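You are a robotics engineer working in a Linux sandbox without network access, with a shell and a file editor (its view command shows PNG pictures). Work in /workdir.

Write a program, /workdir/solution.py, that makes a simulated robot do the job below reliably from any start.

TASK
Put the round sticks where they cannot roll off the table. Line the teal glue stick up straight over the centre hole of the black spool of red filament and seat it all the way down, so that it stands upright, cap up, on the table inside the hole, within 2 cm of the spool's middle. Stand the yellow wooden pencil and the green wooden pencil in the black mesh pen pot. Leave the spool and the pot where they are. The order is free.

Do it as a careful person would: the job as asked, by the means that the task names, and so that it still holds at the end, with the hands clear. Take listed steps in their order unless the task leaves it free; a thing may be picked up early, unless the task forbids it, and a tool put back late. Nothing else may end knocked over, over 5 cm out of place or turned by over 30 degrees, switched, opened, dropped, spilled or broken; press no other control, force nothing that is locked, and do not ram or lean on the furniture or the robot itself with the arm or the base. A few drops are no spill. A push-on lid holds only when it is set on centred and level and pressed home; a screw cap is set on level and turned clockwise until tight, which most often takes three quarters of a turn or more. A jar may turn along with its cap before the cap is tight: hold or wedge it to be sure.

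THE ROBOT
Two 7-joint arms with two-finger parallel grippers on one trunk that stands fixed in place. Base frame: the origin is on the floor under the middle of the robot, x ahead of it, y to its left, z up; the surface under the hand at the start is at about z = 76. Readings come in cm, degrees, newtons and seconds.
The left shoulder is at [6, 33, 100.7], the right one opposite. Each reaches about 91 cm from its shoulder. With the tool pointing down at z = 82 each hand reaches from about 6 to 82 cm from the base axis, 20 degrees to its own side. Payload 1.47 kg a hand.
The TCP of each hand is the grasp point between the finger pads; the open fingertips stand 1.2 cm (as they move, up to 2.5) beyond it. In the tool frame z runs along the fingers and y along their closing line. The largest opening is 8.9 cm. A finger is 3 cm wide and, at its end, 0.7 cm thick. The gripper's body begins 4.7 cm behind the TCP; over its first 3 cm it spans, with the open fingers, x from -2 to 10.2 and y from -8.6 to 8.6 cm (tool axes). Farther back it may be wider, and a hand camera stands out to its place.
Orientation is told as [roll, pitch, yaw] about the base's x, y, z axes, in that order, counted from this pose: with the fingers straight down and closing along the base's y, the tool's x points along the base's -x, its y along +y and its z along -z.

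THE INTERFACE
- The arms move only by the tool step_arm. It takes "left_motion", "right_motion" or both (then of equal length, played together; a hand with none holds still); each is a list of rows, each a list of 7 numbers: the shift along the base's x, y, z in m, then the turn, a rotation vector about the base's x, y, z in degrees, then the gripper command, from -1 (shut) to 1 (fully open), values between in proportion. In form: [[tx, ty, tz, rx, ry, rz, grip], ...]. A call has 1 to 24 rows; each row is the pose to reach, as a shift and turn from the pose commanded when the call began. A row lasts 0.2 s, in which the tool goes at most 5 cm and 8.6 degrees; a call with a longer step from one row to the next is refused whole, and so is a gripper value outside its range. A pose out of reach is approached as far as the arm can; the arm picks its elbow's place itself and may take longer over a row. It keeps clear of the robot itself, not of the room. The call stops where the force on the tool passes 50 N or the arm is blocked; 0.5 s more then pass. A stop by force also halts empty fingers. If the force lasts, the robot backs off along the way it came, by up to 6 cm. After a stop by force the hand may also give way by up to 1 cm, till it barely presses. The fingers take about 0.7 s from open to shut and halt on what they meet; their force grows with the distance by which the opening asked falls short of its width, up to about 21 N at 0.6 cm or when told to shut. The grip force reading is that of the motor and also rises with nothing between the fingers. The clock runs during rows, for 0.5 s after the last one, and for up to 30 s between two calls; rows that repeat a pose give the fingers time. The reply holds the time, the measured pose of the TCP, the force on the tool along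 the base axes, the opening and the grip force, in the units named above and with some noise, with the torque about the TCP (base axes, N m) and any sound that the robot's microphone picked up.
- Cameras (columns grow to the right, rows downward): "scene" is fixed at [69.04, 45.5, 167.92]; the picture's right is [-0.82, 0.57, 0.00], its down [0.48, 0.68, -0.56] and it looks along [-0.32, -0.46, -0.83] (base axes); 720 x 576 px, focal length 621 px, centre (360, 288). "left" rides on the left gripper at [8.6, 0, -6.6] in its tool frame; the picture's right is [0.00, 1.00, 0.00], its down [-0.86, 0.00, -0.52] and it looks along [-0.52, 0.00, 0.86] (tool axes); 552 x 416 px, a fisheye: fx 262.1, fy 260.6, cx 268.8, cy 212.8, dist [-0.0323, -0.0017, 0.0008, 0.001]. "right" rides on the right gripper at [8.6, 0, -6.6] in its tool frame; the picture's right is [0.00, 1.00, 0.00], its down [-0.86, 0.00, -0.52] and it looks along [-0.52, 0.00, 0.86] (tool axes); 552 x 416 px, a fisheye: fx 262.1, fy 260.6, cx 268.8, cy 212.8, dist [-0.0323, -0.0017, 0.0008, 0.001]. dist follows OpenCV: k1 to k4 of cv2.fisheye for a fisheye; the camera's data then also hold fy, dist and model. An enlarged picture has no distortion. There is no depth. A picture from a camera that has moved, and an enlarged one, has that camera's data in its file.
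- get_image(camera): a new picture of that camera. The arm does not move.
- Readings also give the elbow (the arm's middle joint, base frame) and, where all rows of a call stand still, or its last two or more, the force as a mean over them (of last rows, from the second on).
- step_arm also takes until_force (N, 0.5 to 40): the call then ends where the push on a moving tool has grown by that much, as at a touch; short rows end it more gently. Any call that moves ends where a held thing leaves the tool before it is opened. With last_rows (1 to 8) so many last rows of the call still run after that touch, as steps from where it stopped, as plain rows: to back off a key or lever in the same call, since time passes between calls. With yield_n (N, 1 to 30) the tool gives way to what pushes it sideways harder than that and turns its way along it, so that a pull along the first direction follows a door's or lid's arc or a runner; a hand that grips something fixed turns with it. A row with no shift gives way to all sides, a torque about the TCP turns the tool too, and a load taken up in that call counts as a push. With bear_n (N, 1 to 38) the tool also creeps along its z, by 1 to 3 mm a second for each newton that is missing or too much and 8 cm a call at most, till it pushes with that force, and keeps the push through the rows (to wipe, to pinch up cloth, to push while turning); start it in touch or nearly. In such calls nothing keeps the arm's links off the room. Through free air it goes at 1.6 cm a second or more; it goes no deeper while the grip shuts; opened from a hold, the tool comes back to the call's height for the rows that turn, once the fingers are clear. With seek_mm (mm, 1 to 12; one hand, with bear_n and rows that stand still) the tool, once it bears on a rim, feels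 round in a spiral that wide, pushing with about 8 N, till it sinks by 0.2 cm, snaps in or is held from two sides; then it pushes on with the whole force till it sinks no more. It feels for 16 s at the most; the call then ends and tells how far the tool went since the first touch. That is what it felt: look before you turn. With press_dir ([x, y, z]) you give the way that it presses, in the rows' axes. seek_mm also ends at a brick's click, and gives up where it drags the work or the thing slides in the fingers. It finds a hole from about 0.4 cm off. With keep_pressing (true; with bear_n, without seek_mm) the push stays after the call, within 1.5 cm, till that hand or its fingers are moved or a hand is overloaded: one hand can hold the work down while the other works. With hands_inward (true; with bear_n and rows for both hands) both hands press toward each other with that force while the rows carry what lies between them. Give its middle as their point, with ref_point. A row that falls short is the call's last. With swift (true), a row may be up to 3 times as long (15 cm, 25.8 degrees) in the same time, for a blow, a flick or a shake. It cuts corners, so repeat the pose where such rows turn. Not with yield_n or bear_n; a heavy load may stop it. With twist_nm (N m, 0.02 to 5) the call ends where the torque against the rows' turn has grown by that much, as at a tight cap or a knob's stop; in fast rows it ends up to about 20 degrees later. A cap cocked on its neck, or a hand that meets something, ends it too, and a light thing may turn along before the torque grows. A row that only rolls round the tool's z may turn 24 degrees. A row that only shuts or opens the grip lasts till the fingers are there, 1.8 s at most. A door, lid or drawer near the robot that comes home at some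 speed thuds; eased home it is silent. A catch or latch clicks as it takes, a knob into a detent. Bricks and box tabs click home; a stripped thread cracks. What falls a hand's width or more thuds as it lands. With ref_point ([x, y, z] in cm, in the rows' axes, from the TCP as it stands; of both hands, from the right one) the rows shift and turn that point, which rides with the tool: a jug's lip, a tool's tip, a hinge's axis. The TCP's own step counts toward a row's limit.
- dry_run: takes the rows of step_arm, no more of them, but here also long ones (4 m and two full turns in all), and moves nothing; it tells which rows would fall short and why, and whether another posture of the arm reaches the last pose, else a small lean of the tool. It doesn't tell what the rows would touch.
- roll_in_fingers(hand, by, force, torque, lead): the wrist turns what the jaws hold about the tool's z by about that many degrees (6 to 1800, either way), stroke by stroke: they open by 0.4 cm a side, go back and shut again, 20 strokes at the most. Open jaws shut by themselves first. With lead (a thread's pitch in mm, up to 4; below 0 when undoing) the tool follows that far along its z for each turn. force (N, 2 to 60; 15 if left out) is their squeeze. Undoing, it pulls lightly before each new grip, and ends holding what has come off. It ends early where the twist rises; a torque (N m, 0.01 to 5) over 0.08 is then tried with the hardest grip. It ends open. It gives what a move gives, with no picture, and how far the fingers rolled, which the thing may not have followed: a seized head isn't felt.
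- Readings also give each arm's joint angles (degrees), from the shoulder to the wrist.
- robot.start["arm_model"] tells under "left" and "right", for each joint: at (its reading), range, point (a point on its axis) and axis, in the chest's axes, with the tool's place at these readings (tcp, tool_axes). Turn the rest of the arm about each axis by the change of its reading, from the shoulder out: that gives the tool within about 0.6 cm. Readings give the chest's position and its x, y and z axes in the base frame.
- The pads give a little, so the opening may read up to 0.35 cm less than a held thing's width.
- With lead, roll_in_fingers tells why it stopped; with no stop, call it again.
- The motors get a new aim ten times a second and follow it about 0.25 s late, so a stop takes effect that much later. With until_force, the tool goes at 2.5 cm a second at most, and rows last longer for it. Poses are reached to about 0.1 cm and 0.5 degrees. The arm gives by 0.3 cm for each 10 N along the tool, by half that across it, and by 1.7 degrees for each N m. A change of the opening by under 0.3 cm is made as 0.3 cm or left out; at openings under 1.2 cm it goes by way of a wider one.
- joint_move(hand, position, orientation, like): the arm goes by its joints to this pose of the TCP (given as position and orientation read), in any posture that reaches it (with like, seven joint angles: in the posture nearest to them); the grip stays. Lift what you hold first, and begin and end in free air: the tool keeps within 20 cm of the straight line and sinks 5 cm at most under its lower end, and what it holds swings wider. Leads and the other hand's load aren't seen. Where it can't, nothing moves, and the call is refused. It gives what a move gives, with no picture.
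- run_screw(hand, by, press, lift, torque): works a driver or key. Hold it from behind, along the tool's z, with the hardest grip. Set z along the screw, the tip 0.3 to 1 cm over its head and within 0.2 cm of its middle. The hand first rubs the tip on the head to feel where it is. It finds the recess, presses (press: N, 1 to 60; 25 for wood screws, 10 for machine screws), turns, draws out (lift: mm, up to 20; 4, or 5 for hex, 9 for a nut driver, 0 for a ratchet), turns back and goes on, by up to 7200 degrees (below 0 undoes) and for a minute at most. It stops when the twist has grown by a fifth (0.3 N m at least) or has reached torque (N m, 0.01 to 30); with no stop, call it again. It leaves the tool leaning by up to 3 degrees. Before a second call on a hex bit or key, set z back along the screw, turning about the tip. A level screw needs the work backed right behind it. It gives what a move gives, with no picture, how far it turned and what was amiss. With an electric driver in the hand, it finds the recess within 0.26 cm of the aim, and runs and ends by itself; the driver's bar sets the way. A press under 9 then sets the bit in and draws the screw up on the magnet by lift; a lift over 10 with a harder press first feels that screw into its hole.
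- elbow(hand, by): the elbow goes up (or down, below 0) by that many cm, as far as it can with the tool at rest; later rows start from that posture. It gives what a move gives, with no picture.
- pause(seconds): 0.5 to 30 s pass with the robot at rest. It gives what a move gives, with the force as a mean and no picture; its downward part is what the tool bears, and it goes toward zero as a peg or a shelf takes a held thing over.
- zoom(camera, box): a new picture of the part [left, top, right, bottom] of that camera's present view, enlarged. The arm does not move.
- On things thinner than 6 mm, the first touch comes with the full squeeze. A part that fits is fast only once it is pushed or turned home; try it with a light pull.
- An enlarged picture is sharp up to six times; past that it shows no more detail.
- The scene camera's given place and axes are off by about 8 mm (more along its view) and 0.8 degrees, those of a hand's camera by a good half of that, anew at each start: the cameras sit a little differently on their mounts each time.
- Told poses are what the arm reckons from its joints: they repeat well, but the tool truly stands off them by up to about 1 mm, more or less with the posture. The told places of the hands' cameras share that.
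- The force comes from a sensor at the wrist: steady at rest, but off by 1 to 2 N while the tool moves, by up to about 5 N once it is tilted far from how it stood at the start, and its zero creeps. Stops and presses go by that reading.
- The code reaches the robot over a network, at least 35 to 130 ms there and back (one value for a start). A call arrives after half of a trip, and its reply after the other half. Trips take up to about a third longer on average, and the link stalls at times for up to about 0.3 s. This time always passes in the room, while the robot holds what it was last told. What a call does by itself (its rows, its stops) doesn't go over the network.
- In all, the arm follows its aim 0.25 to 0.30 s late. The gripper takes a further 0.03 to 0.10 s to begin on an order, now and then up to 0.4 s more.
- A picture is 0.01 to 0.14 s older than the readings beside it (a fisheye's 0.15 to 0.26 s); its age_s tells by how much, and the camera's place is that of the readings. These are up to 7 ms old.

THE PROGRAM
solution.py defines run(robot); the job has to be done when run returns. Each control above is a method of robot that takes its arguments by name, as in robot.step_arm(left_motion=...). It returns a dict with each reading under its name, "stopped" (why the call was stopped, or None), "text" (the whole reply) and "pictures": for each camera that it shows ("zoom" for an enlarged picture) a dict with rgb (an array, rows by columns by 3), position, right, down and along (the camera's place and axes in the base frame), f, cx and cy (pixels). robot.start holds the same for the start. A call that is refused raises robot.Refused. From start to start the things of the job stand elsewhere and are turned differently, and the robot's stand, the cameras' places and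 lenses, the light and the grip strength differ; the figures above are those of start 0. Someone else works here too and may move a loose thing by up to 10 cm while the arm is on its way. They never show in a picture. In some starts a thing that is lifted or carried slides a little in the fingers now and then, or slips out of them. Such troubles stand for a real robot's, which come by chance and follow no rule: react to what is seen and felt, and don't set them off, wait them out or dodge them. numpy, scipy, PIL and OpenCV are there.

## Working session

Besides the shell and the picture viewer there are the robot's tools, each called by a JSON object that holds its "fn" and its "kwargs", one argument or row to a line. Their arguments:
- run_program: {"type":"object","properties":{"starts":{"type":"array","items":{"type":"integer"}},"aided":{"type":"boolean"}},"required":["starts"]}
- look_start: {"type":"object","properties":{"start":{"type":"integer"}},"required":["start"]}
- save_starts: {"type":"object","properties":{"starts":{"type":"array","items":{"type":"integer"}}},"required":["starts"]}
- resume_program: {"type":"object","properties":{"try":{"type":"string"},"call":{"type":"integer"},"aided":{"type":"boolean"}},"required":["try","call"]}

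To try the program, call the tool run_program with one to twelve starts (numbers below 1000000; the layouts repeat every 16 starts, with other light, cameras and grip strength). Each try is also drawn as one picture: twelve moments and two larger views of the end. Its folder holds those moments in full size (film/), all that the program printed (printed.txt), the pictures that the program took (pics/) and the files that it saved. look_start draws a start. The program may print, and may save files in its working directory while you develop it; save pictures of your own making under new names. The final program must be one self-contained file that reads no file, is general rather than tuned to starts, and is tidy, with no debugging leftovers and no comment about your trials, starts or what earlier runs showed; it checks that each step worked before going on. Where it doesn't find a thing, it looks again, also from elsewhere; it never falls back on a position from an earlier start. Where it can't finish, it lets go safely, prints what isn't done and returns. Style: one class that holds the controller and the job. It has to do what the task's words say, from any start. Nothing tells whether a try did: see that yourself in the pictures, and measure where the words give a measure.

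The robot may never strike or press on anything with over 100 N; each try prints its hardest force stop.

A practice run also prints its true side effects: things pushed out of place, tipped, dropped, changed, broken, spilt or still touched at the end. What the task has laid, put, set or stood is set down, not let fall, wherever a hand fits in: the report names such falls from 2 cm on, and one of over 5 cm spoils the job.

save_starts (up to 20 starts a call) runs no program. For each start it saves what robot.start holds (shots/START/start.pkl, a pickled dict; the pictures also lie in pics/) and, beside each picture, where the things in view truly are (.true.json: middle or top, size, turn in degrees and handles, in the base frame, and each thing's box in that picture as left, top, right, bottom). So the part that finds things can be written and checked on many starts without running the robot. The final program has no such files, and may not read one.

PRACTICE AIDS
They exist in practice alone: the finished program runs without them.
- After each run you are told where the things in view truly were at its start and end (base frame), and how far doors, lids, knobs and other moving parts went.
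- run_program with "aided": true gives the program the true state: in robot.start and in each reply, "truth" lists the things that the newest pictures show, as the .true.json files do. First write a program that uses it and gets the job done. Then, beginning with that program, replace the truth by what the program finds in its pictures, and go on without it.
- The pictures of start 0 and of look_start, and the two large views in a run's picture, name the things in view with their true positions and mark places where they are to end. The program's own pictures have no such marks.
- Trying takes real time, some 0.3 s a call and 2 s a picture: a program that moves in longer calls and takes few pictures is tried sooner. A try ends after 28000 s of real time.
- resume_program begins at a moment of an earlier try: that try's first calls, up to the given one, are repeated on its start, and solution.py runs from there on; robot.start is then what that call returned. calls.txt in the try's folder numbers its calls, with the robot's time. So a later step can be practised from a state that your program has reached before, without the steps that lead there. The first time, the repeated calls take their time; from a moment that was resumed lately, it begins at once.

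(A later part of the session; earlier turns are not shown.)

```bash
cd /workdir/dev; cat phantom.py; sed -n 1,380p main.py
```

```text
# ---------------- planner test: imagined sticks, real moves
class Phantom(Dbg):
    def imagine(s, name, home):
        rng = s.rng
        for _ in range(500):
            spec = STICKS[name]; anchor = home if rng.random() < .6 else s.places[spec['holder']]
            p = anchor[:3] + s.heading(rng.uniform(0, 360)) * 17 * np.sqrt(rng.random()); p[2] = TABLE + spec['radius']
            st = np.r_[p, s.heading(rng.uniform(0, 360))]
            if name == 'glue stick' and rng.random() < .3: st = np.r_[p[:2], TABLE + 4.85, -UP]
            pts = s.spine(name, st, 9)
            if pts[:, 0].min() < 29 or pts[:, 0].max() > 76: continue
            if any(np.linalg.norm((pts - s.places[h])[:, :2], axis=1).min() < HOLDERS[h]['radius'] + spec['radius'] for h in HOLDERS): continue
            if s.stick_room(name, st[None], s.obstacles([name]))[0] < 0: continue
            if s.stick_room(name, st[None], np.c_[s.clutter, 0 * s.clutter[:, 0]])[0] < .5: continue
            return st
    def do_job(s):
        s.rng = np.random.default_rng()
        for hand in SIDE: s.park(hand)
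        for hand in SIDE: s.calibrate(hand)
        s.survey(THINGS); homes = dict(s.places)
        s.put_away('glue stick'); s.survey(['glue stick']); real = dict(s.places)
        for i in range(N):
            name = list(STICKS)[i % 3]; s.places = dict(real); s.failed_poses = []
            st = s.places[name] = s.imagine(name, homes[name]); notes = []
            for attempt in range(4):
                try:
                    hand, grip = s.choose_grip(name)
                except RuntimeError as e:
                    notes.append('nogrip'); continue
                stage = 'pick'
                try:
                    pose = grip['pose']; s.travel(hand, s.above(pose, 12)); s.set_gap(hand, grip['gap'])
                    if s.play(hand, s.between([s.pose(hand), s.above(pose, 1.2)], 1, 2), until_force=3): raise RuntimeError('touch')
                    s.load = {'name': name, 'held': grip['held'], 'from': pose, 'joints': s.joints(hand)}
                    s.move(hand, s.above(pose, 2)); stage = 'seat'
                    seat = s.reachable_seat(hand, s.load)
                    if seat is None:
                        s.failed_poses.append(pose); raise RuntimeError('none')
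                    stage = 'carry'; s.carry(hand, seat['over']); stage = 'down'
                    if 'pencil' in name:
                        s.move(hand, seat['pose']); stage = 'back'; s.move(hand, seat['back'])
                    notes.append(f"ok {hand[0]} p{pose[4]:.0f} c{grip['cost']:.0f}")
                    break
                except RuntimeError as e:
                    notes.append(f'{stage}-{hand[0]}-p{pose[4]:.0f}-y{pose[5]:.0f}:{str(e)[-26:]}')
                finally:
                    s.load = None; s.park(hand)
            s.log('PHANTOM', name[:3], list(np.round(st, 2)), notes)
            for hand in SIDE:
                if np.abs(s.pose(hand) - REST[hand]).max() > 2: s.park(hand)
Dbg = Phantom
"""Seats the glue stick in the filament spool and stands both pencils in the pen pot.

Lengths are in cm and angles in degrees, in the base frame unless a name says "tool".
A pose is [x, y, z, roll, pitch, yaw] of a TCP; its yaw is not wrapped, so that it also tells
which way round the wrist gets there. A stick is [x, y, z of its middle, unit axis], the axis
pointing from the end that is to be on top to its foot.
"""
import contextlib
import itertools

import cv2
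import numpy as np
from scipy.spatial.transform import Rotation

TABLE = 76.0
AREA = np.array([[28.0, -64.0], [84.0, 64.0]])      # where things are looked for
REACH = 72.0                                        # beyond this x a stick is unlikely
SIDE = {"left": 1, "right": -1}
OTHER = {"left": "right", "right": "left"}
SHOULDER = {hand: np.array([6.0, 33.0 * side, 100.7]) for hand, side in SIDE.items()}
REST = {hand: np.array([35.0, 30.0 * side, 112.0, -22.0 * side, 0.0, 8.0 * side])
        for hand, side in SIDE.items()}
REST_JOINTS = [50.0, -53.0, -36.0, 128.0, -10.0, 87.0, -148.0]      # of either arm
CAMERA_ON_TOOL = np.array([8.62, 0.0, -6.61])
WIDE_OPEN = 8.89
UP = np.array([0.0, 0.0, 1.0])

HOLDERS = {
    "spool": {"radius": 7.0, "bore": 2.6, "floor": TABLE, "top": TABLE + 4.4},
    "pot": {"radius": 4.0, "bore": 3.7, "floor": TABLE + 0.4, "top": TABLE + 9.8},
}
# paint: colour, from and to along the axis. plain: from and to of a part that shows by its edges only.
# holds: distances of the grip from the top end. gaps: openings on the way to the grip.
# leans: slants at which it is put in. most_lean, most_off: the slant, and the distance from the
# holder's axis, up to which it counts as standing in it.
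PENCIL = {"length": 17.2, "radius": 0.38, "holder": "pot", "holds": (3.8, 2.6, 1.6), "gaps": (3.0, 1.8),
          "leans": (15, 21), "most_lean": 45, "most_off": 4.4}
STICKS = {
    "glue stick": {"length": 9.7, "radius": 1.22, "holder": "spool", "holds": (2.9, 2.0), "gaps": (6.0, 4.0),
                   "leans": (0,), "most_lean": 12, "most_off": 1.8,
                   "paint": ("teal", -4.7, -0.95), "plain": (0.0, 4.4)},
    "yellow pencil": {**PENCIL, "paint": ("yellow", -6.7, 6.7)},
    "green pencil": {**PENCIL, "paint": ("green", -6.7, 6.7)},
}
THINGS = [*HOLDERS, *STICKS]
LEVELS = np.array([TABLE] + [holder["top"] for holder in HOLDERS.values()])     # what a stick may lie on
SEEN = 0.3                                          # least match that counts as a sighting
SURE = 0.37                                         # least match for a sighting at a new place
NEAR = 45.0                                         # range at which a camera is good to 1 cm
PERCHED = 0.05                                      # handicap of a pose that lies on top of a holder
FREE = 0.1                                          # handicap of a pose that rests on nothing known
STAGES = (12.0, 6.0, 2.0)                           # heights over a grip from which the hand aims
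LOOKOUTS = [np.array([x, y, TABLE]) for x, y in ((48, 5), (45, 35), (45, -30), (66, -15), (66, 20),
                                                 (50, -55), (50, 58))]
TOUCH = 3.0                                         # force (N) that ends a guarded move
ATTEMPTS = 7                                        # for each stick


class StickTidier:
    """Controls both arms and does the job: one hand works while the other one watches."""

    def __init__(self, robot):
        self.robot = robot
        self.state = robot.start
        self.random = np.random.default_rng(0)
        self.grip = {hand: 1.0 for hand in SIDE}
        self.yaw = {hand: 0.0 for hand in SIDE}
        self.mount_error = {hand: np.zeros(6) for hand in SIDE}
        self.places = {}                # where each thing was last seen
        self.ranges = {}                # and from how far
        self.clutter = np.zeros((0, 3))
        self.failed_poses = []
        self.load = None                # name, place in the tool frame and first grip pose of what is held

    # ------------------------------------------------------------------ geometry

    @staticmethod
    def unit(vectors):
        return vectors / np.maximum(np.linalg.norm(vectors, axis=-1, keepdims=True), 1e-9)

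    @staticmethod
    def heading(degrees):
        """Level unit vectors with these bearings."""
        angle = np.radians(degrees)
        return np.stack([np.cos(angle), np.sin(angle), 0.0 * angle], -1)

    @staticmethod
    def bearing(vector):
        return np.degrees(np.arctan2(vector[..., 1], vector[..., 0]))

    @staticmethod
    def tool_axes(pose):
        """The tool's axes as columns, for one pose or several."""
        return Rotation.from_euler("xyz", pose[..., 3:], degrees=True).as_matrix() * [-1.0, 1.0, -1.0]

    @staticmethod
    def finger_reach(gap):
        """How far the fingertips stand beyond the TCP; they swing forward on 5.5 cm links."""
        return np.sqrt(5.5 ** 2 - (gap / 2 - 0.9) ** 2) - 3.0

    def ring(self, count):
        return self.heading(np.arange(count) * 360.0 / count)

    @staticmethod
    def table_grid(step, height):
        x, y = np.meshgrid(*(np.arange(low, high, step) for low, high in AREA.T), indexing="ij")
        return np.stack([x, y, np.full_like(x, height)], -1)

    def climb(self, score, start, spread, rounds=6, count=120):
        """Improves start by a shrinking random search along the rows of spread."""
        best = start
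        for shrink in 0.6 ** np.arange(rounds):
            trials = best + shrink * self.random.standard_normal((count, len(spread))) @ spread
            trials[0] = best
            scores = score(trials)
            elite = trials[np.argsort(scores)[-count // 15:]]
            choice = np.array([elite.mean(0), elite[-1]])
            middle, top = score(choice)
            best = choice[0] if middle > top - 0.01 else choice[1]
        return best

    # ------------------------------------------------------------------ cameras

    def make_view(self, hand, picture):
        """A hand camera's picture with its corrected place and its colour maps."""
        axes = np.array([picture["right"], picture["down"], picture["along"]], float)
        shift, turn = np.split(self.mount_error[hand], 2)
        view = {"origin": picture["position"] + shift @ axes,
                "axes": Rotation.from_rotvec(turn, degrees=True).as_matrix() @ axes,
                "focal": np.array([picture["f"], picture["fy"]]),
                "centre": np.array([picture["cx"], picture["cy"]]) - 0.5,
                "lens": np.r_[picture["dist"][::-1], 1.0],
                "rgb": cv2.GaussianBlur(picture["rgb"].astype(np.float32), (0, 0), 0.6)}
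        seen = self.sample(view, "rgb", self.table_grid(1.0, TABLE)[8:36]).reshape(-1, 3)
        seen = seen[seen.min(1) > 80]
        table = np.median(seen, 0) if len(seen) > 50 else np.full(3, 200.0)
        red, green, blue = np.moveaxis(view["rgb"] / table.astype(np.float32), -1, 0)
        bright = np.maximum(np.maximum(red, green), blue)
        scale = bright + 0.15
        yellow = np.minimum(red, green) - blue - 2.0 * np.maximum(0.8 * red - green, 0)
        teal = np.minimum(green, blue) - red - 0.7 * np.abs(green - blue)
        view["yellow"] = np.clip((yellow / scale - 0.06) / 0.22, 0, 1)
        view["green"] = np.clip(((green - np.maximum(red, blue)) / scale - 0.03) / 0.15, 0, 1)
        view["teal"] = np.clip((teal / scale - 0.06) / 0.15, 0, 1)
        view["painted"] = np.max([view["yellow"], view["green"], view["teal"]], 0)
        view["light"] = np.log((red + green + blue) / 3 + 0.05)
        view["edge"] = np.clip(np.hypot(*np.gradient(view["light"])) / 0.04 - 0.25, 0, 1)
        view["dark"] = np.clip((0.7 - bright) / 0.2, 0, 1) * (bright > 0.03)
        tint = (bright - np.minimum(np.minimum(red, green), blue)) / scale
        view["bare"] = cv2.blur(((tint < 0.055) & (bright > 0.5)).astype(np.float32), (7, 7))
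        return view

    @staticmethod
    def project(view, points):
        local = (points - view["origin"]) @ view["axes"].T
        off_axis = np.maximum(np.hypot(local[..., 0], local[..., 1]), 1e-6)
        angle = np.minimum(np.arctan2(off_axis, local[..., 2]), 1.5)
        stretch = angle * np.polyval(view["lens"], angle * angle) / off_axis
        return local[..., :2] * stretch[..., None] * view["focal"] + view["centre"]

    def sample(self, view, layer, points):
        """The values of one of a view's maps where these points appear; 0 outside the picture."""
        pixels = self.project(view, points).astype(np.float32).reshape(len(points), -1, 2)
        values = cv2.remap(view[layer], pixels, None, cv2.INTER_LINEAR)
        return values.reshape(points.shape[:-1] + view[layer].shape[2:])

    @staticmethod
    def raise_to(view, point, heights):
        """The points at these heights that appear where the given one does."""
        ray = point - view["origin"]
        return view["origin"] + ray * ((heights - view["origin"][2]) / ray[2])[:, None]

    def picture(self, hand):
        return self.robot.get_image(camera=hand)["pictures"][hand]

    def look(self):
        return [self.make_view(hand, self.picture(hand)) for hand in SIDE]

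    def sample_remounted(self, view, layer, points, errors):
        """What sample would give if the camera were shifted and turned by each of these errors."""
        local = (points - view["origin"]) @ view["axes"].T - errors[:, None, :3]
        turns = Rotation.from_rotvec(errors[:, 3:], degrees=True).as_matrix()
        return self.sample({**view, "origin": 0.0, "axes": np.eye(3)}, layer, local @ turns.transpose(0, 2, 1))

    def fit_mount(self, hand, pictures, pose):
        """How a camera sits on its mount. Its open fingers must appear where they are, and the pictures,
        taken from one spot with the hand turned differently, must agree on the table."""
        views = [self.make_view(hand, picture) for picture in pictures]
        for view in views:
            detail = cv2.GaussianBlur(view["light"], (0, 0), 1.0) - cv2.GaussianBlur(view["light"], (0, 0), 4.0)
            view["detail"] = np.tanh(detail / 0.1)
            view["texture"] = cv2.GaussianBlur(np.abs(view["detail"]), (0, 0), 7.0)
        grey = np.max([picture["rgb"].mean(2) for picture in pictures], 0).astype(np.float32)
        views[-1]["grey"] = cv2.GaussianBlur(np.sqrt(np.minimum(grey, 200) / 200), (0, 0), 0.7)

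        inner, tip = WIDE_OPEN / 2 + 0.12, self.finger_reach(WIDE_OPEN)
        edges = [([1.5, inner + 0.7, -0.5], [1.5, inner + 0.7, tip - 0.1], [0, 1, 0]),
                 ([1.5, inner + 0.65, tip], [1.5, inner + 0.2, tip], [0, 0, 1]),
                 ([1.2, inner, tip], [-1.2, inner, tip], [0, -1, 0]),
                 ([-1.5, inner, tip - 0.4], [-1.5, inner, -1.8], [0, -1, 0])]
        pairs = np.array([point + side * np.array(outward) for start, end, outward in edges
                          for point in np.linspace(start, end, 6) for side in (0.07, -0.07)])
        pairs = pose[:3] + np.r_[pairs, pairs * [1, -1, 1]] @ self.tool_axes(pose).T
        table = self.table_grid(0.5, TABLE + 1)[16:].reshape(-1, 3)
        texture = np.median([self.sample(view, "texture", table) for view in views], 0)
        table = self.random.choice(table, 3000, replace=False, p=texture / texture.sum())

        def fingers(errors):
            grey = self.sample_remounted(views[-1], "grey", pairs, errors)
            return 10 * np.mean((grey[:, ::2] - grey[:, 1::2]) * (grey[:, 1::2] < 0.75), 1)

        def agreement(errors):
            details = [self.sample_remounted(view, "detail", table, errors) for view in views]
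            return -30 * sum(np.mean(np.minimum(np.abs(one - other), 0.7), 1)
                             for one, other in itertools.combinations(details, 2))

        steps = np.arange(-1.2, 1.21, 0.12)
        grid = np.array(list(itertools.product(steps, steps, 1.4 * steps, [0], [0], [0])))
        shifts = np.diag([0.08, 0.08, 0.15, 0, 0, 0])[:3]
        fingertips = (pairs.mean(0) - views[-1]["origin"]) @ views[-1]["axes"].T
        turns = np.c_[np.cross(np.radians(np.eye(3)), fingertips), np.eye(3)]
        error = self.climb(fingers, grid[np.argmax(fingers(grid))], shifts)
        error = self.climb(agreement, error, 0.7 * turns, count=200)
        return self.climb(fingers, error, shifts, count=200)

    # ------------------------------------------------------------------ finding things

    def refine(self, score, views, guesses, spread, settle=np.asarray):
        """Takes the best of the guesses and improves it, trusting the nearer camera more."""
        start = guesses[np.argmax(score(settle(guesses), None))]
        weights = [1 / np.linalg.norm(start[:3] - view["origin"]) for view in views]
        return settle(self.climb(lambda trials: score(settle(trials), weights), start, spread)[None])

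    def holder_match(self, view, name, centres, slack=0.0):
        """How well the outline of the spool or the pot, standing at each centre, fits a view."""
        radius, top = HOLDERS[name]["radius"], HOLDERS[name]["top"] - TABLE
        ring = self.ring(32)
        facing = ((view["origin"] - centres) @ ring.T > radius)[..., None]

        def light(distance, height):
            return self.sample(view, "light", centres[:, None] + distance * ring + height * UP)

        def outline(height):
            level = np.where(facing, 0.1, height)
            return np.mean([np.clip(light(radius + width, level) - light(radius - width, level), -0.3, 1)
                            for width in (0.15 + slack, 0.4 + slack)], (0, 2))

        if name == "spool":
            face = self.sample(view, "dark", centres[:, None] + np.r_[3.6 * ring, 5.8 * ring] + top * UP)
            return outline(top) * face.mean(1)
        face = self.sample(view, "dark", centres[:, None] + np.r_[1.2 * ring[::4], 3.0 * ring[::2]] + 0.4 * UP)
        wire = np.min([light(radius - 0.13 + shift, top - 0.1) for shift in {-slack, 0, slack}], 0)
        beside = (light(radius + 0.35 + slack, top - 0.1) + light(radius - 0.6 - slack, top - 0.1)) / 2
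        rim = np.clip((beside - wire) / 0.5, -0.3, 1).mean(1)
        return np.sqrt(np.maximum(outline(0.7), 0) * np.maximum(rim, 0)) * face.mean(1)

    def find_holder(self, name, views):
        """The best fitting place for the middle of the foot of the spool or the pot, if any."""
        grid = self.table_grid(0.5, TABLE).reshape(-1, 3)
        for other in HOLDERS.keys() & self.places.keys():
            apart = np.linalg.norm(grid - self.places[other], axis=1)
            grid = grid[apart < 14 if other == name else apart > 10]
        spots = self.ring(8) * 0.65 * HOLDERS[name]["radius"]
        spots[:, 2] = HOLDERS[name]["top"] - TABLE if name == "spool" else 0.4
        dark = np.max([self.sample(view, "dark", grid[:, None] + spots).mean(1) for view in views], 0)
        if not np.any(dark > 0.6):
            return None

        def score(centres, weights):
            slack = 0.25 if weights is None else 0.0
            return np.average([self.holder_match(view, name, centres, slack) for view in views], 0, weights)

        return self.refine(score, views, grid[dark > 0.6], 0.3 * np.eye(3)[:2])[0]

    def stick_match(self, view, name, sticks):
        """How well each stick fits a view: its colour on it, and none beside it or past its ends.
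        Another colour may lie along it only where it stands, as two pencils do in the pot."""
        spec = STICKS[name]
        radius, (colour, start, end) = spec["radius"], spec["paint"]
        middle, axis = sticks[:, None, :3], sticks[:, None, 3:]
        points = middle + axis * np.linspace(start, end, 2 * int((end - start) / 3) + 7)[:, None]
        rays = points - view["origin"]
        distance = np.linalg.norm(rays, axis=-1, keepdims=True)
        margin = 0.12 + 1.5 * distance / view["focal"][0]
        across = self.unit(np.cross(axis, rays))
        on = np.mean([self.sample(view, colour, points + share * radius * across) for share in (-0.7, 0, 0.7)], 0)
        flanks = np.stack([points + sign * (radius + margin) * across for sign in (-1, 1)], 1)
        any_paint = self.sample(view, "painted", flanks).max(1) * (np.abs(sticks[:, 5:]) < 0.7)
        beside = np.maximum(self.sample(view, colour, flanks).max(1), np.minimum(any_paint, on))
        ends = np.s_[:, [0, -1]]
        rays = rays[ends] / distance[ends]
        outward = np.cross(rays, across[ends]) * np.array([[-1], [1]])
        edge = points[ends] + outward * radius * np.abs(np.sum(rays * axis, -1, keepdims=True))
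        inside, outside = (self.sample(view, colour, edge + sign * outward * margin[ends]) for sign in (-1, 1))
        match = 0.8 * (on - beside)[:, 1:-1].mean(1) + 0.2 * (inside - outside).mean(1)
        if "plain" in spec:
            points = middle + axis * np.linspace(*spec["plain"], 6)[:, None]
            outline = np.concatenate([points + sign * radius * across[:, -1:] for sign in (-1, 1)], 1)
            match *= 0.7 + 0.3 * self.sample(view, "edge", outline).mean(1)
        return match

    def plausibility(self, name, sticks):
        """A bonus for poses near the last known one; a penalty for those out of reach or inside something."""
        spec, points = STICKS[name], self.spine(name, sticks, 9)
        bonus = -np.maximum(TABLE - 0.3 - points[..., 2].min(1), 0) - 0.1 * np.maximum(sticks[:, 0] - REACH, 0)
        for other in HOLDERS.keys() & self.places.keys():
            holder = HOLDERS[other]
            off_centre = np.linalg.norm((points - self.places[other])[..., :2], axis=-1)
            hollow = (off_centre < holder["bore"] - spec["radius"] + 0.8) & (np.abs(sticks[:, 5:]) > 0.7)
            bonus -= 0.3 * np.any((points[..., 2] < holder["top"] - 0.5) & (off_centre < holder["radius"] - 0.5)
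                                  & ~hollow, 1)
        if name in self.places:
            bonus += 0.15 * np.exp(-(self.shift(name, self.places[name], sticks) / 3) ** 2)
        return bonus

    def patches(self, view, name):
        """The largest patches of a stick's colour, as the two ends of each in the table's plane."""
        step, grid = 0.25, self.table_grid(0.25, TABLE)
        colour = self.sample(view, STICKS[name]["paint"][0], grid)
        if STICKS[name]["holder"] == "pot":
            colour = cv2.morphologyEx(colour, cv2.MORPH_TOPHAT, np.ones((int(2.75 / step),) * 2, np.uint8))
        count, labels = cv2.connectedComponents(cv2.dilate((colour > 0.35).astype(np.uint8), np.ones((3, 3))))
        mass = np.bincount(labels.ravel(), (colour * (colour > 0.35)).ravel(), count)
        found = []
        for label in np.argsort(-mass)[:5]:
            if mass[label] * step ** 2 > 0.6:
                points = grid[(labels == label) & (colour > 0.35)]
                centre = points.mean(0)
                along = np.linalg.svd(points - centre, full_matrices=False)[2][0]
                found.append(centre + np.outer(np.percentile((points - centre) @ along, [1, 99]), along))
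        return found

    def pencil_guesses(self, name, views):
        """Sets of (possible poses, ways they may be adjusted, handicap): lying, perched, and anyhow."""
        spec = STICKS[name]
        half, heights = spec["paint"][2], TABLE + spec["radius"] + np.arange(0, 16, 0.7)
        lying, perched, loose = [], [], []
        for view in views:
            for ends in self.patches(view, name):
                first, second = (self.raise_to(view, end, LEVELS + spec["radius"]) for end in ends)
                axis = self.unit(second[0] - first[0])
                for middle, kind in zip((first + second) / 2, (lying, perched, perched)):
                    kind += [np.r_[middle + shift * axis, axis] for shift in np.arange(-5, 5.1, 0.5)]
                first, second = (self.raise_to(view, end, heights) for end in ends)
                first, second = np.repeat(first, len(heights), 0), np.tile(second, (len(heights), 1))
                fits = np.abs(np.linalg.norm(second - first, axis=1) - 1.5 * half) < 0.65 * half
                first, second = first[fits], second[fits]
                axis = self.unit(second - first)
                loose += [*np.c_[first + half * axis, axis], *np.c_[second - half * axis, axis]]
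        level = [0.25, 0.25, 0, 0.025, 0.025, 0]
        return [(lying, level, 0.0), (perched, level, PERCHED), (loose, [0.3] * 3 + [0.04] * 3, FREE)]

    def glue_guesses(self, name, views):
        """Sets of (possible poses, ways they may be adjusted, handicap): upright, lying, perched, and anyhow."""
        spec = STICKS[name]
        cap = np.mean(spec["paint"][1:])
        level = self.ring(24)
        slanted = np.concatenate([[-UP]] + [level[::2] * np.cos(dip) - UP * np.sin(dip) for dip in (0, 0.5, 1.15)])
        kinds = [([-UP], [TABLE + spec["length"] / 2 - cap], [0.3, 0.3, 0, 0, 0, 0], 0.0),
                 (level, LEVELS[:1] + spec["radius"], [0.3, 0.3, 0, 0.08, 0.08, 0], 0.02),
                 (level, LEVELS[1:] + spec["radius"], [0.3, 0.3, 0, 0.08, 0.08, 0], PERCHED),
                 (slanted, TABLE + np.arange(2.0, 13.0, 0.8), [0.3] * 3 + [0.08] * 3, FREE)]
        spots = [(view, ends.mean(0)) for view in views for ends in self.patches(view, name)]
        return [([np.r_[centre - cap * axis, axis] for view, spot in spots
                  for centre in self.raise_to(view, spot, np.array(heights)) for axis in axes],
                 spread, handicap) for axes, heights, spread, handicap in kinds]

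    def on_top(self, name, sticks):
        """Which of these level sticks are borne by the spool's face or the pot's rim."""
        return np.any([(np.abs(sticks[:, 2] - STICKS[name]["radius"] - holder["top"]) < 0.1)
                       & (np.linalg.norm((sticks[:, :3] - self.places.get(other, np.inf))[:, :2], axis=1)
                          < holder["radius"] + 0.5) for other, holder in HOLDERS.items()], 0)

    def straightened(self, sticks):
        return np.c_[sticks[:, :3], self.unit(sticks[:, 3:])]

    def leaning(self, name, sticks):
        """The nearest poses in which sticks stand on their holder's floor and lean on its rim."""
        spec = STICKS[name]
        holder, centre = HOLDERS[spec["holder"]], self.places[spec["holder"]]
```

```bash
cd /workdir/dev; sed -n 380,760p main.py
```

```text
        holder, centre = HOLDERS[spec["holder"]], self.places[spec["holder"]]
        inner, ends = holder["bore"] - spec["radius"], []
        for height, least in ((holder["floor"], 0.5 * inner), (holder["top"], inner - 0.3)):
            offsets = (sticks[:, :3] + sticks[:, 3:] * (height - sticks[:, 2:3]) / sticks[:, 5:] - centre) * [1, 1, 0]
            radii = np.clip(np.linalg.norm(offsets, axis=1, keepdims=True), least, inner + 0.2)
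            ends.append(centre + self.unit(offsets) * radii + (height - TABLE) * UP)
        axes = self.unit(ends[0] - ends[1])
        rise = spec["radius"] * np.linalg.norm(axes[:, :2], axis=1, keepdims=True) * UP
        return np.c_[ends[0] + rise - axes * spec["length"] / 2, axes]

    def leaning_guesses(self, name):
        spec = STICKS[name]
        holder, centre = HOLDERS[spec["holder"]], self.places[spec["holder"]]
        circle = centre + (holder["bore"] - spec["radius"]) * self.ring(36)
        feet = np.repeat(circle + (holder["floor"] - TABLE) * UP, len(circle), 0)
        axes = self.unit(feet - np.tile(circle + (holder["top"] - TABLE) * UP, (len(circle), 1)))
        return np.c_[feet - spec["length"] / 2 * axes, axes][axes[:, 2] > -0.96]

    def find_stick(self, name, views):
        """The best fitting pose of a stick, if any fits well: on the table, on or in a holder, as it was
        last seen, or anyhow. The last kind has to show in both views and to be near the last known place."""
        def score(sticks, weights):
            matches = [self.stick_match(view, name, sticks) for view in views]
            return np.average(matches, 0, weights) + self.plausibility(name, sticks)

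        guess = self.pencil_guesses if "pencil" in name else self.glue_guesses
        kinds = [(*kind, self.straightened) for kind in guess(name, views)]
        if STICKS[name]["holder"] in self.places:
            kinds.append((self.leaning_guesses(name), [0.2, 0.2, 0, 0.03, 0.03, 0],
                          -0.08 if "pencil" in name and self.in_place(name) else 0.04,
                          lambda sticks: self.leaning(name, sticks)))
        if name in self.places and self.ranges[name] < np.inf:
            kinds.append(([self.places[name]], [0.25, 0.25, 0, 0.03, 0.03, 0], 0.06, self.straightened))
        best, best_merit = None, SURE
        for sticks, spread, handicap, settle in kinds:
            sticks = np.reshape(sticks, (-1, 6))
            if handicap == PERCHED:
                sticks = sticks[self.on_top(name, sticks)]
            if handicap == FREE:
                sticks = sticks[np.linalg.norm(sticks - self.places.get(name, np.inf), axis=1) < 25]
            if len(sticks):
                stick = self.refine(score, views, sticks[:30000], np.diag(spread), settle)
                worse, better = sorted(self.stick_match(view, name, stick)[0] for view in views)
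                merit = worse + (0 if handicap == FREE else 0.7 * (better - worse)) - handicap
                merit += self.plausibility(name, stick)[0]
                if merit > best_merit:
                    best, best_merit = stick[0], merit
        return best

    def find_clutter(self, views):
        """Points on the far part of the table, and stacked over them, that no view shows to be free."""
        feet = self.table_grid(2.5, TABLE).reshape(-1, 3)
        apart = np.linalg.norm(feet[:, None, :2] - self.obstacles()[:, :2], axis=-1).min(1, initial=99)
        points = feet[(feet[:, 0] > 52) & (apart > 3.5), None] + np.outer([1.0, 4.5, 8.0, 11.5], UP)
        covered = np.all([self.sample(view, "bare", points) < 0.75 for view in views], 0)
        return points[np.logical_and.accumulate(covered, axis=1)]

    # ------------------------------------------------------------------ keeping track of things

    @staticmethod
    def spine(name, sticks, count=2):
        """Points along each stick, from its top to its foot."""
        shares = np.linspace(-0.5, 0.5, count)[:, None] * STICKS[name]["length"]
        return sticks[..., None, :3] + shares * sticks[..., None, 3:]

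    def shift(self, name, old, new):
        """How far apart two places of a thing are; a pencil may point either way."""
        if name in HOLDERS:
            return np.linalg.norm(new - old)
        old, new = self.spine(name, old), self.spine(name, new)
        return np.min([np.linalg.norm(new - ends, axis=-1).max(-1)
                       for ends in ((old, old[::-1]) if "pencil" in name else (old,))], 0)

    def observe(self, names=THINGS, views=None):
        """Looks for these things and returns the ones seen. A sighting from afar doesn't replace a nearer
        one that it agrees with; one that disagrees needs both cameras, or a clear and near view."""
        views = views or self.look()
        seen = set()
        for name in names:
            find, match = ((self.find_holder, self.holder_match) if name in HOLDERS
                           else (self.find_stick, self.stick_match))
            place, old = find(name, views), self.places.get(name)
            if place is None:
                continue
            matches = np.array([match(view, name, place[None])[0] for view in views])
            ranges = np.array([np.linalg.norm(place[:3] - view["origin"]) for view in views])[matches > SEEN]
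            if not len(ranges):
                continue
            agrees = old is not None and self.shift(name, old, place) < (ranges.min() / NEAR) ** 2
            clear = matches.max() > SURE and (old is None or name in HOLDERS or ranges.min() < NEAR)
            if agrees or clear or len(ranges) > 1:
                seen.add(name)
                if "pencil" in name and old is not None and place[3:] @ old[3:] < 0:
                    place[3:] *= -1
                if not agrees or ranges.min() < 1.2 * self.ranges[name]:
                    self.places[name], self.ranges[name] = place, ranges.min()
        return seen

    def in_place(self, name):
        """Whether a stick was last seen standing in its holder."""
        spec = STICKS[name]
        if name not in self.places or spec["holder"] not in self.places:
            return False
        holder, axis = HOLDERS[spec["holder"]], self.places[name][3:]
        if (abs(axis[2]) if "pencil" in name else -axis[2]) < np.cos(np.radians(spec["most_lean"])):
            return False
        foot = min(self.spine(name, self.places[name]), key=lambda end: end[2])
        at_rim = foot + axis * (holder["top"] - foot[2]) / axis[2]
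        off_centre = np.linalg.norm((np.array([foot, at_rim]) - self.places[spec["holder"]])[:, :2], axis=1)
        return foot[2] < holder["floor"] + 2.0 and off_centre.max() < spec["most_off"]

    def obstacles(self, without=()):
        """The known things as balls: rows of x, y, z and radius."""
        balls = [np.zeros((0, 4))]
        for name, place in self.places.items():
            if name in without:
                continue
            if name in STICKS:
                points, radius = self.spine(name, place, 18), STICKS[name]["radius"]
            else:
                holder, radius = HOLDERS[name], 0.3
                rim = self.ring(int(5 * holder["radius"])) * (holder["radius"] - radius)
                top = holder["top"] - TABLE - radius
                walls = [rim + level * UP for level in np.linspace(0.5, top, int(top / 2) + 1)]
                points = place + np.concatenate(walls + [self.ring(16) * (holder["bore"] + radius) + top * UP])
            balls.append(np.c_[points, np.full(len(points), radius)])
        return np.concatenate(balls)

    # ------------------------------------------------------------------ planning

    def hand_boxes(self, gap):
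        """The hand as boxes in the tool frame, mirrored in y: low and high corners, fingers first."""
        inner, tip = gap / 2, self.finger_reach(gap)
        return np.array([[[-1.5, inner, tip - 2.2], [1.5, inner + 0.8, tip]],
                         [[-1.6, inner, tip - 6.0], [1.6, inner + 1.9, tip - 2.2]],
                         [[-1.0, 0.0, -10.5], [1.0, inner + 4.2, tip - 5.5]],
                         [[-2.0, 0.0, -7.7], [2.0, 5.2, -4.7]],
                         [[-6.5, 0.0, -12.0], [10.8, 2.0, -7.5]],
                         [[3.8, 0.0, -12.0], [10.8, 2.0, -4.7]],
                         [[-4.5, 0.0, -30.0], [4.5, 5.2, -7.7]],
                         [[-11.5, 0.0, -30.0], [11.5, 10.0, -19.0]]])

    def hand_distances(self, poses, gap, points):
        """How far each point is from the hand in each pose."""
        local = ((points - poses[:, None, :3]) @ self.tool_axes(poses)).astype(np.float32)
        local[..., 1] = np.abs(local[..., 1])
        squares = [np.square(local - np.clip(local, low, high)).sum(-1)
                   for low, high in self.hand_boxes(gap).astype(np.float32)]
        return np.sqrt(np.min(squares, 0))

    def hand_room(self, poses, gap, balls):
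        return (self.hand_distances(poses, gap, balls[:, :3]) - balls[:, 3]).min(1, initial=99)

    def hand_heights(self, poses, gap):
        """How high over the table each of the hand's boxes is in each pose."""
        boxes = self.hand_boxes(gap)
        boxes[:, 0, 1] = -boxes[:, 1, 1]
        rise = self.tool_axes(poses)[:, None, None, 2] * boxes
        return poses[:, 2:3] - TABLE + rise.min(2).sum(-1)

    def tip_height(self, pose, gap):
        """How high the fingertips are over the table, or over the spool when they are above it."""
        spool, height = HOLDERS["spool"], self.hand_heights(pose[None], gap)[0, 0]
        off_centre = np.linalg.norm((pose[:3] - self.places.get("spool", np.inf))[:2])
        if off_centre < spool["radius"] + 2 and pose[2] > spool["top"] + 0.5:
            return height - (spool["top"] + 0.05 - TABLE)
        return height

    def stick_room(self, name, sticks, balls):
        """How far each of these poses of a stick is from the nearest ball."""
        offsets = balls[:, :3] - sticks[:, None, :3]
        half = STICKS[name]["length"] / 2 - STICKS[name]["radius"]
        along = np.clip(np.sum(offsets * sticks[:, None, 3:], -1, keepdims=True), -half, half)
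        distances = np.linalg.norm(offsets - along * sticks[:, None, 3:], axis=-1) - balls[:, 3]
        return distances.min(1, initial=99) - STICKS[name]["radius"]

    def carried(self, poses, held):
        """Where a stick that is held so in the tool frame is in each pose."""
        axes = self.tool_axes(poses)
        return np.c_[poses[:, :3] + axes @ held[:3], axes @ held[3:]]

    def held_at(self, pose, stick):
        """A stick's place in the tool frame, once the fingers have centred it."""
        axes = self.tool_axes(pose)
        return np.r_[(stick[:3] - pose[:3]) @ axes * [1, 0, 1], self.unit(stick[3:] @ axes * [1, 0, 1])]

    def yaw_at(self, hand, point, turn):
        """The yaw that is turned so far from the bearing of a point seen from the shoulder.
        The wrist's last joint is in the middle of its range at a turn of 180."""
        return self.bearing(point - SHOULDER[hand]) + SIDE[hand] * turn

    def strain(self, hand, poses):
        """A cost for poses that stretch, fold or wind up the arm, or that went wrong before."""
        wrist = np.linalg.norm(poses[:, :3] - 24.7 * self.tool_axes(poses)[..., 2] - SHOULDER[hand], axis=1)
        turn = SIDE[hand] * (poses[:, 5] - self.yaw_at(hand, poses[:, :3], 0))
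        cost = np.interp(wrist, [5, 35, 56, 67, 90], [5, 0, 0, 2, 15])
        cost += np.maximum(np.abs(turn - 180) - 145, 0) / 30
        for pose in self.failed_poses:
            cost += 3 * np.exp(-np.sum(((poses - pose) / [2, 2, 20, 15, 15, 25]) ** 2, 1))
        return cost

    def crowding(self, poses, gap):
        """A cost for poses in which the hand may meet something unknown."""
        near = self.clutter[np.linalg.norm(self.clutter - poses[:, :3].mean(0), axis=1) < 38]
        return np.sqrt(np.clip(1 - self.hand_distances(poses, gap, near) / 2.5, 0, 1).sum(1))

    def grip_pose(self, name, stick, hold, gap, pitch, yaw):
        """The pose in which the fingers are round a stick, hold cm from its top. Of the two yaws
        in line with a stick that isn't upright, the nearer one is taken."""
        if abs(stick[5]) < 0.985:
            yaw += (self.bearing(stick[3:]) - yaw + 90) % 180 - 90
        pose = np.r_[stick[:3] + (hold - STICKS[name]["length"] / 2) * stick[3:], 0.0, pitch, yaw]
        pose[:3] -= 1.1 * self.tool_axes(pose)[:, 2]
        pose[2] -= min(self.tip_height(pose, gap), 0)
        return pose

    def grips(self, hand, name):
        """The ways in which a hand may take a stick, the best first."""
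        spec, stick = STICKS[name], self.places[name]
        ends = (1, -1) if "pencil" in name else (1,)
        turns = range(30, 331, 30) if abs(stick[5]) >= 0.985 else (60, 180, 300)
        balls, found = self.obstacles(without=[name]), []
        for gap in spec["gaps"]:
            options = []
            for end, hold, pitch, turn in itertools.product(ends, spec["holds"], (0, -20, 20, 45), turns):
                turned = stick * [1, 1, 1, end, end, end]
                pose = self.grip_pose(name, turned, hold, gap, pitch, self.yaw_at(hand, stick[:3], turn))
                held = self.held_at(pose, turned)
                if -50 < self.slant(held) - spec["leans"][0] < 79:
                    options.append({"end": end, "hold": hold, "gap": gap, "pose": pose, "held": held})
            if not options:
                continue
            poses = np.array([option["pose"] for option in options])
            room = np.min([self.hand_room(poses + np.r_[rise * UP, 0, 0, 0], gap, balls) for rise in (0, 3, 7)], 0)
            room = np.minimum(room, self.hand_heights(poses, gap)[:, 2:].min(1))
            costs = (self.strain(hand, poses) + self.crowding(poses, gap) + 1.5 * np.maximum(2.5 - room, 0)
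                     + np.abs(poses[:, 4]) / 8 + np.abs(poses[:, 5]) / 600)
            for option, cost, clear in zip(options, costs, room > 0.0):
                if clear:
                    cost += 0.9 * (spec["holds"][0] - option["hold"]) + 0.6 * (spec["gaps"][0] - gap)
                    found.append({**option, "cost": cost})
        return sorted(found, key=lambda option: option["cost"])

    @staticmethod
    def slant(held):
        """The tool's pitch at which a stick that is held so hangs plumb."""
        return np.degrees(np.arctan2(-held[3], held[5]))

    def seats(self, hand, name, held, yaw_now):
        """The ways in which a held stick may be stood in its holder, the best first."""
        spec = STICKS[name]
        holder, centre = HOLDERS[spec["holder"]], self.places[spec["holder"]]
        depth, gap = holder["top"] - holder["floor"], spec["gaps"][0]
        balls, others = self.obstacles(without=[name]), self.obstacles(without=[name, *HOLDERS])
        inside = others[np.linalg.norm(others[:, :2] - centre[:2], axis=1) < holder["radius"] + 3.5]
        offsets = np.r_[[0 * UP], 0.8 * self.ring(8), 1.4 * self.ring(12)] if len(inside) else [0 * UP]
        lean, turn, x, y = np.array([(lean, turn, *offset[:2]) for lean in spec["leans"]
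                                     for turn in range(20, 341, 20) for offset in offsets]).T
        poses = np.c_[np.zeros((len(lean), 4)), self.slant(held) - lean, self.yaw_at(hand, centre, turn)]
        sticks = self.carried(poses, held)
        axes = sticks[:, 3:]
        span = axes * depth / axes[:, 2:]
        feet = np.c_[centre[0] + x, centre[1] + y, np.full(len(x), holder["floor"] + depth / 2)] - span / 2
        poses[:, :3] = feet - self.spine(name, sticks)[:, 1]
        draw = np.c_[span / depth, np.zeros((len(span), 3))]
        over = poses + draw * (inside[:, 2].max(initial=holder["top"]) + 2.5 - holder["floor"])
        back = poses - np.c_[6 * self.tool_axes(poses)[..., 2], np.zeros((len(span), 3))]

        off_centre = np.linalg.norm((np.array([feet, feet + span]) - centre)[..., :2], axis=-1).max(0)
        play = np.minimum(holder["bore"] - spec["radius"] - off_centre,
                          self.stick_room(name, self.carried(poses, held), others) + 0.7)
        room = np.min([self.hand_room(way, gap, balls) for way in (poses, poses + 4 * draw, back)], 0)
        room = np.minimum(room, self.hand_heights(poses, gap).min(1))
        costs = (self.strain(hand, poses) + self.strain(hand, over) + self.crowding(poses, gap) / 2
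                 + 3 * np.maximum(1.6 - play, 0) + 1.5 * np.maximum(2.5 - room, 0)
                 + np.abs(poses[:, 5] - yaw_now) / 200 + np.abs(turn - 180) * np.abs(poses[:, 4]) / 6000)
        found, turns = [], set()
        for index in np.argsort(costs):
            if room[index] > 0.0 and play[index] > 0.0 and turn[index] not in turns:
                turns.add(turn[index])
                found.append({"over": over[index], "pose": poses[index], "back": back[index], "cost": costs[index]})
        return found

    def clear_height(self, leg, gap, load):
        """The lowest height at which a hand clears all known things on a leg between two poses. It also
        keeps well over anything that may lie on the table, unless it has a load and no clutter is near."""
        balls = self.obstacles(without=[load["name"]] if load else [])
        clutter = np.c_[self.clutter, np.full(len(self.clutter), 2.5)]
        poses = np.r_[leg[:1], self.between(leg, 2.0, 8.0)]
        for height in TABLE + np.arange(4, 37):
            poses[:, 2] = height
            heights = self.hand_heights(poses, gap)
            room = min(self.hand_room(poses, gap, balls).min(), heights.min())
            headroom = min(heights[:, :2].min() - 3, heights[:, 3:].min() - 11)
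            if load:
                name, sticks = load["name"], self.carried(poses, load["held"])
                lowest = self.spine(name, sticks)[..., 2].min() - TABLE
                room = min(room, self.stick_room(name, sticks, balls).min() - 1.5, lowest)
                aside = min(self.hand_room(poses, gap, clutter).min(), self.stick_room(name, sticks, clutter).min())
                headroom = max(min(headroom, lowest - 2.5), aside)
            if min(room, headroom) > 1.9:
                break
        return height

    def route(self, start, goal, gap, load=None):
        """Way points from start to goal that keep clear of everything. A load goes as low as it can
        on each leg, so that it would not fall far."""
        span = max(np.linalg.norm((goal - start)[:2]) / 3, np.linalg.norm((goal - start)[3:]) / 25)
        ways = np.linspace(start, goal, 2 + (min(int(span), 7) if load else 0))
        heights = [self.clear_height(ways[index:index + 2], gap, load) for index in range(len(ways) - 1)]
        ways[:, 2] = np.maximum([start[2], *heights], [*heights, goal[2]]).clip(min(start[2], goal[2]))
        return [*ways, goal]

    def reachable(self, hand, ways):
        poses = self.between([self.pose(hand), *ways], 80.0, 60.0)
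        try:
            return "would fall short" not in self.robot.dry_run(**self.motion(hand, poses[:24]))["text"]
        except self.robot.Refused:
            return False

    def reachable_seat(self, hand, load, before=(), margin=0.0):
        """The best seat for a load that the arm gets to after the given way points, with so much
        reach to spare, or None."""
        start = before[-1] if len(before) else self.pose(hand)
        for seat in self.seats(hand, load["name"], load["held"], start[5])[:8]:
            over = seat["over"] + np.r_[margin * self.unit(seat["over"][:3] - SHOULDER[hand]), 0, 0, 0]
            route = self.route(start, over, 2 * STICKS[load["name"]]["radius"], load)
            if self.reachable(hand, [*before, *route, seat["pose"], seat["back"]]):
                return seat
        return None

    def shortlist(self, hand, name):
        """A hand's best grips on a stick, a few at each pitch, ranked by how well they also put it in."""
        chosen = []
        for grip in self.grips(hand, name):
            yaws = [other["pose"][5] for other in chosen if other["pose"][4] == grip["pose"][4]]
            if len(yaws) < 3 and all(abs(yaw - grip["pose"][5]) > 5 for yaw in yaws):
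                chosen.append(grip)
        for grip in chosen:
            seats = self.seats(hand, name, grip["held"], grip["pose"][5])
            grip["cost"] += (seats[0]["cost"] if seats else np.inf) - SIDE[hand] * self.places[name][1] / 40
        return sorted((grip for grip in chosen if grip["cost"] < np.inf), key=lambda grip: grip["cost"])

    def choose_grip(self, name):
        """A hand and a grip with which a stick can be both taken and put in; the other hand makes way."""
        grips = {hand: self.shortlist(hand, name) for hand in SIDE}
        hands = sorted((hand for hand in SIDE if grips[hand]), key=lambda hand: grips[hand][0]["cost"])
        for margin, hand in itertools.product((1.5, 0.0), hands):
            self.make_way(hand, [self.places[name], self.places[STICKS[name]["holder"]]])
            for grip in grips[hand]:
                ways = [*self.route(self.pose(hand), self.above(grip["pose"], STAGES[0]), grip["gap"]), grip["pose"]]
                if self.reachable(hand, ways) and self.reachable_seat(hand, {"name": name, **grip}, ways, margin):
                    return hand, grip
        self.failed_poses += [grip["pose"] for hand in hands for grip in grips[hand]]
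        raise RuntimeError("no hand has room and reach to take it and put it in")

    # ------------------------------------------------------------------ moving

    def command(self, control, **arguments):
        """Calls one of the robot's moving controls and keeps its readings. A refusal is a setback like any other."""
        try:
            self.state = control(**arguments)
        except self.robot.Refused as refusal:
            raise RuntimeError(refusal) from refusal

    def pose(self, hand):
        pose = np.r_[self.state[f"{hand}_position"], self.state[f"{hand}_orientation"]]
        pose[5] += 360 * round((self.yaw[hand] - pose[5]) / 360)
        return pose

    def gap(self, hand):
        return self.state[f"{hand}_finger_gap"]

    def joints(self, hand):
        return self.state[f"{hand}_joint angles"]

    @staticmethod
    def above(pose, rise):
        return pose + [0, 0, rise, 0, 0, 0]

    @staticmethod
```

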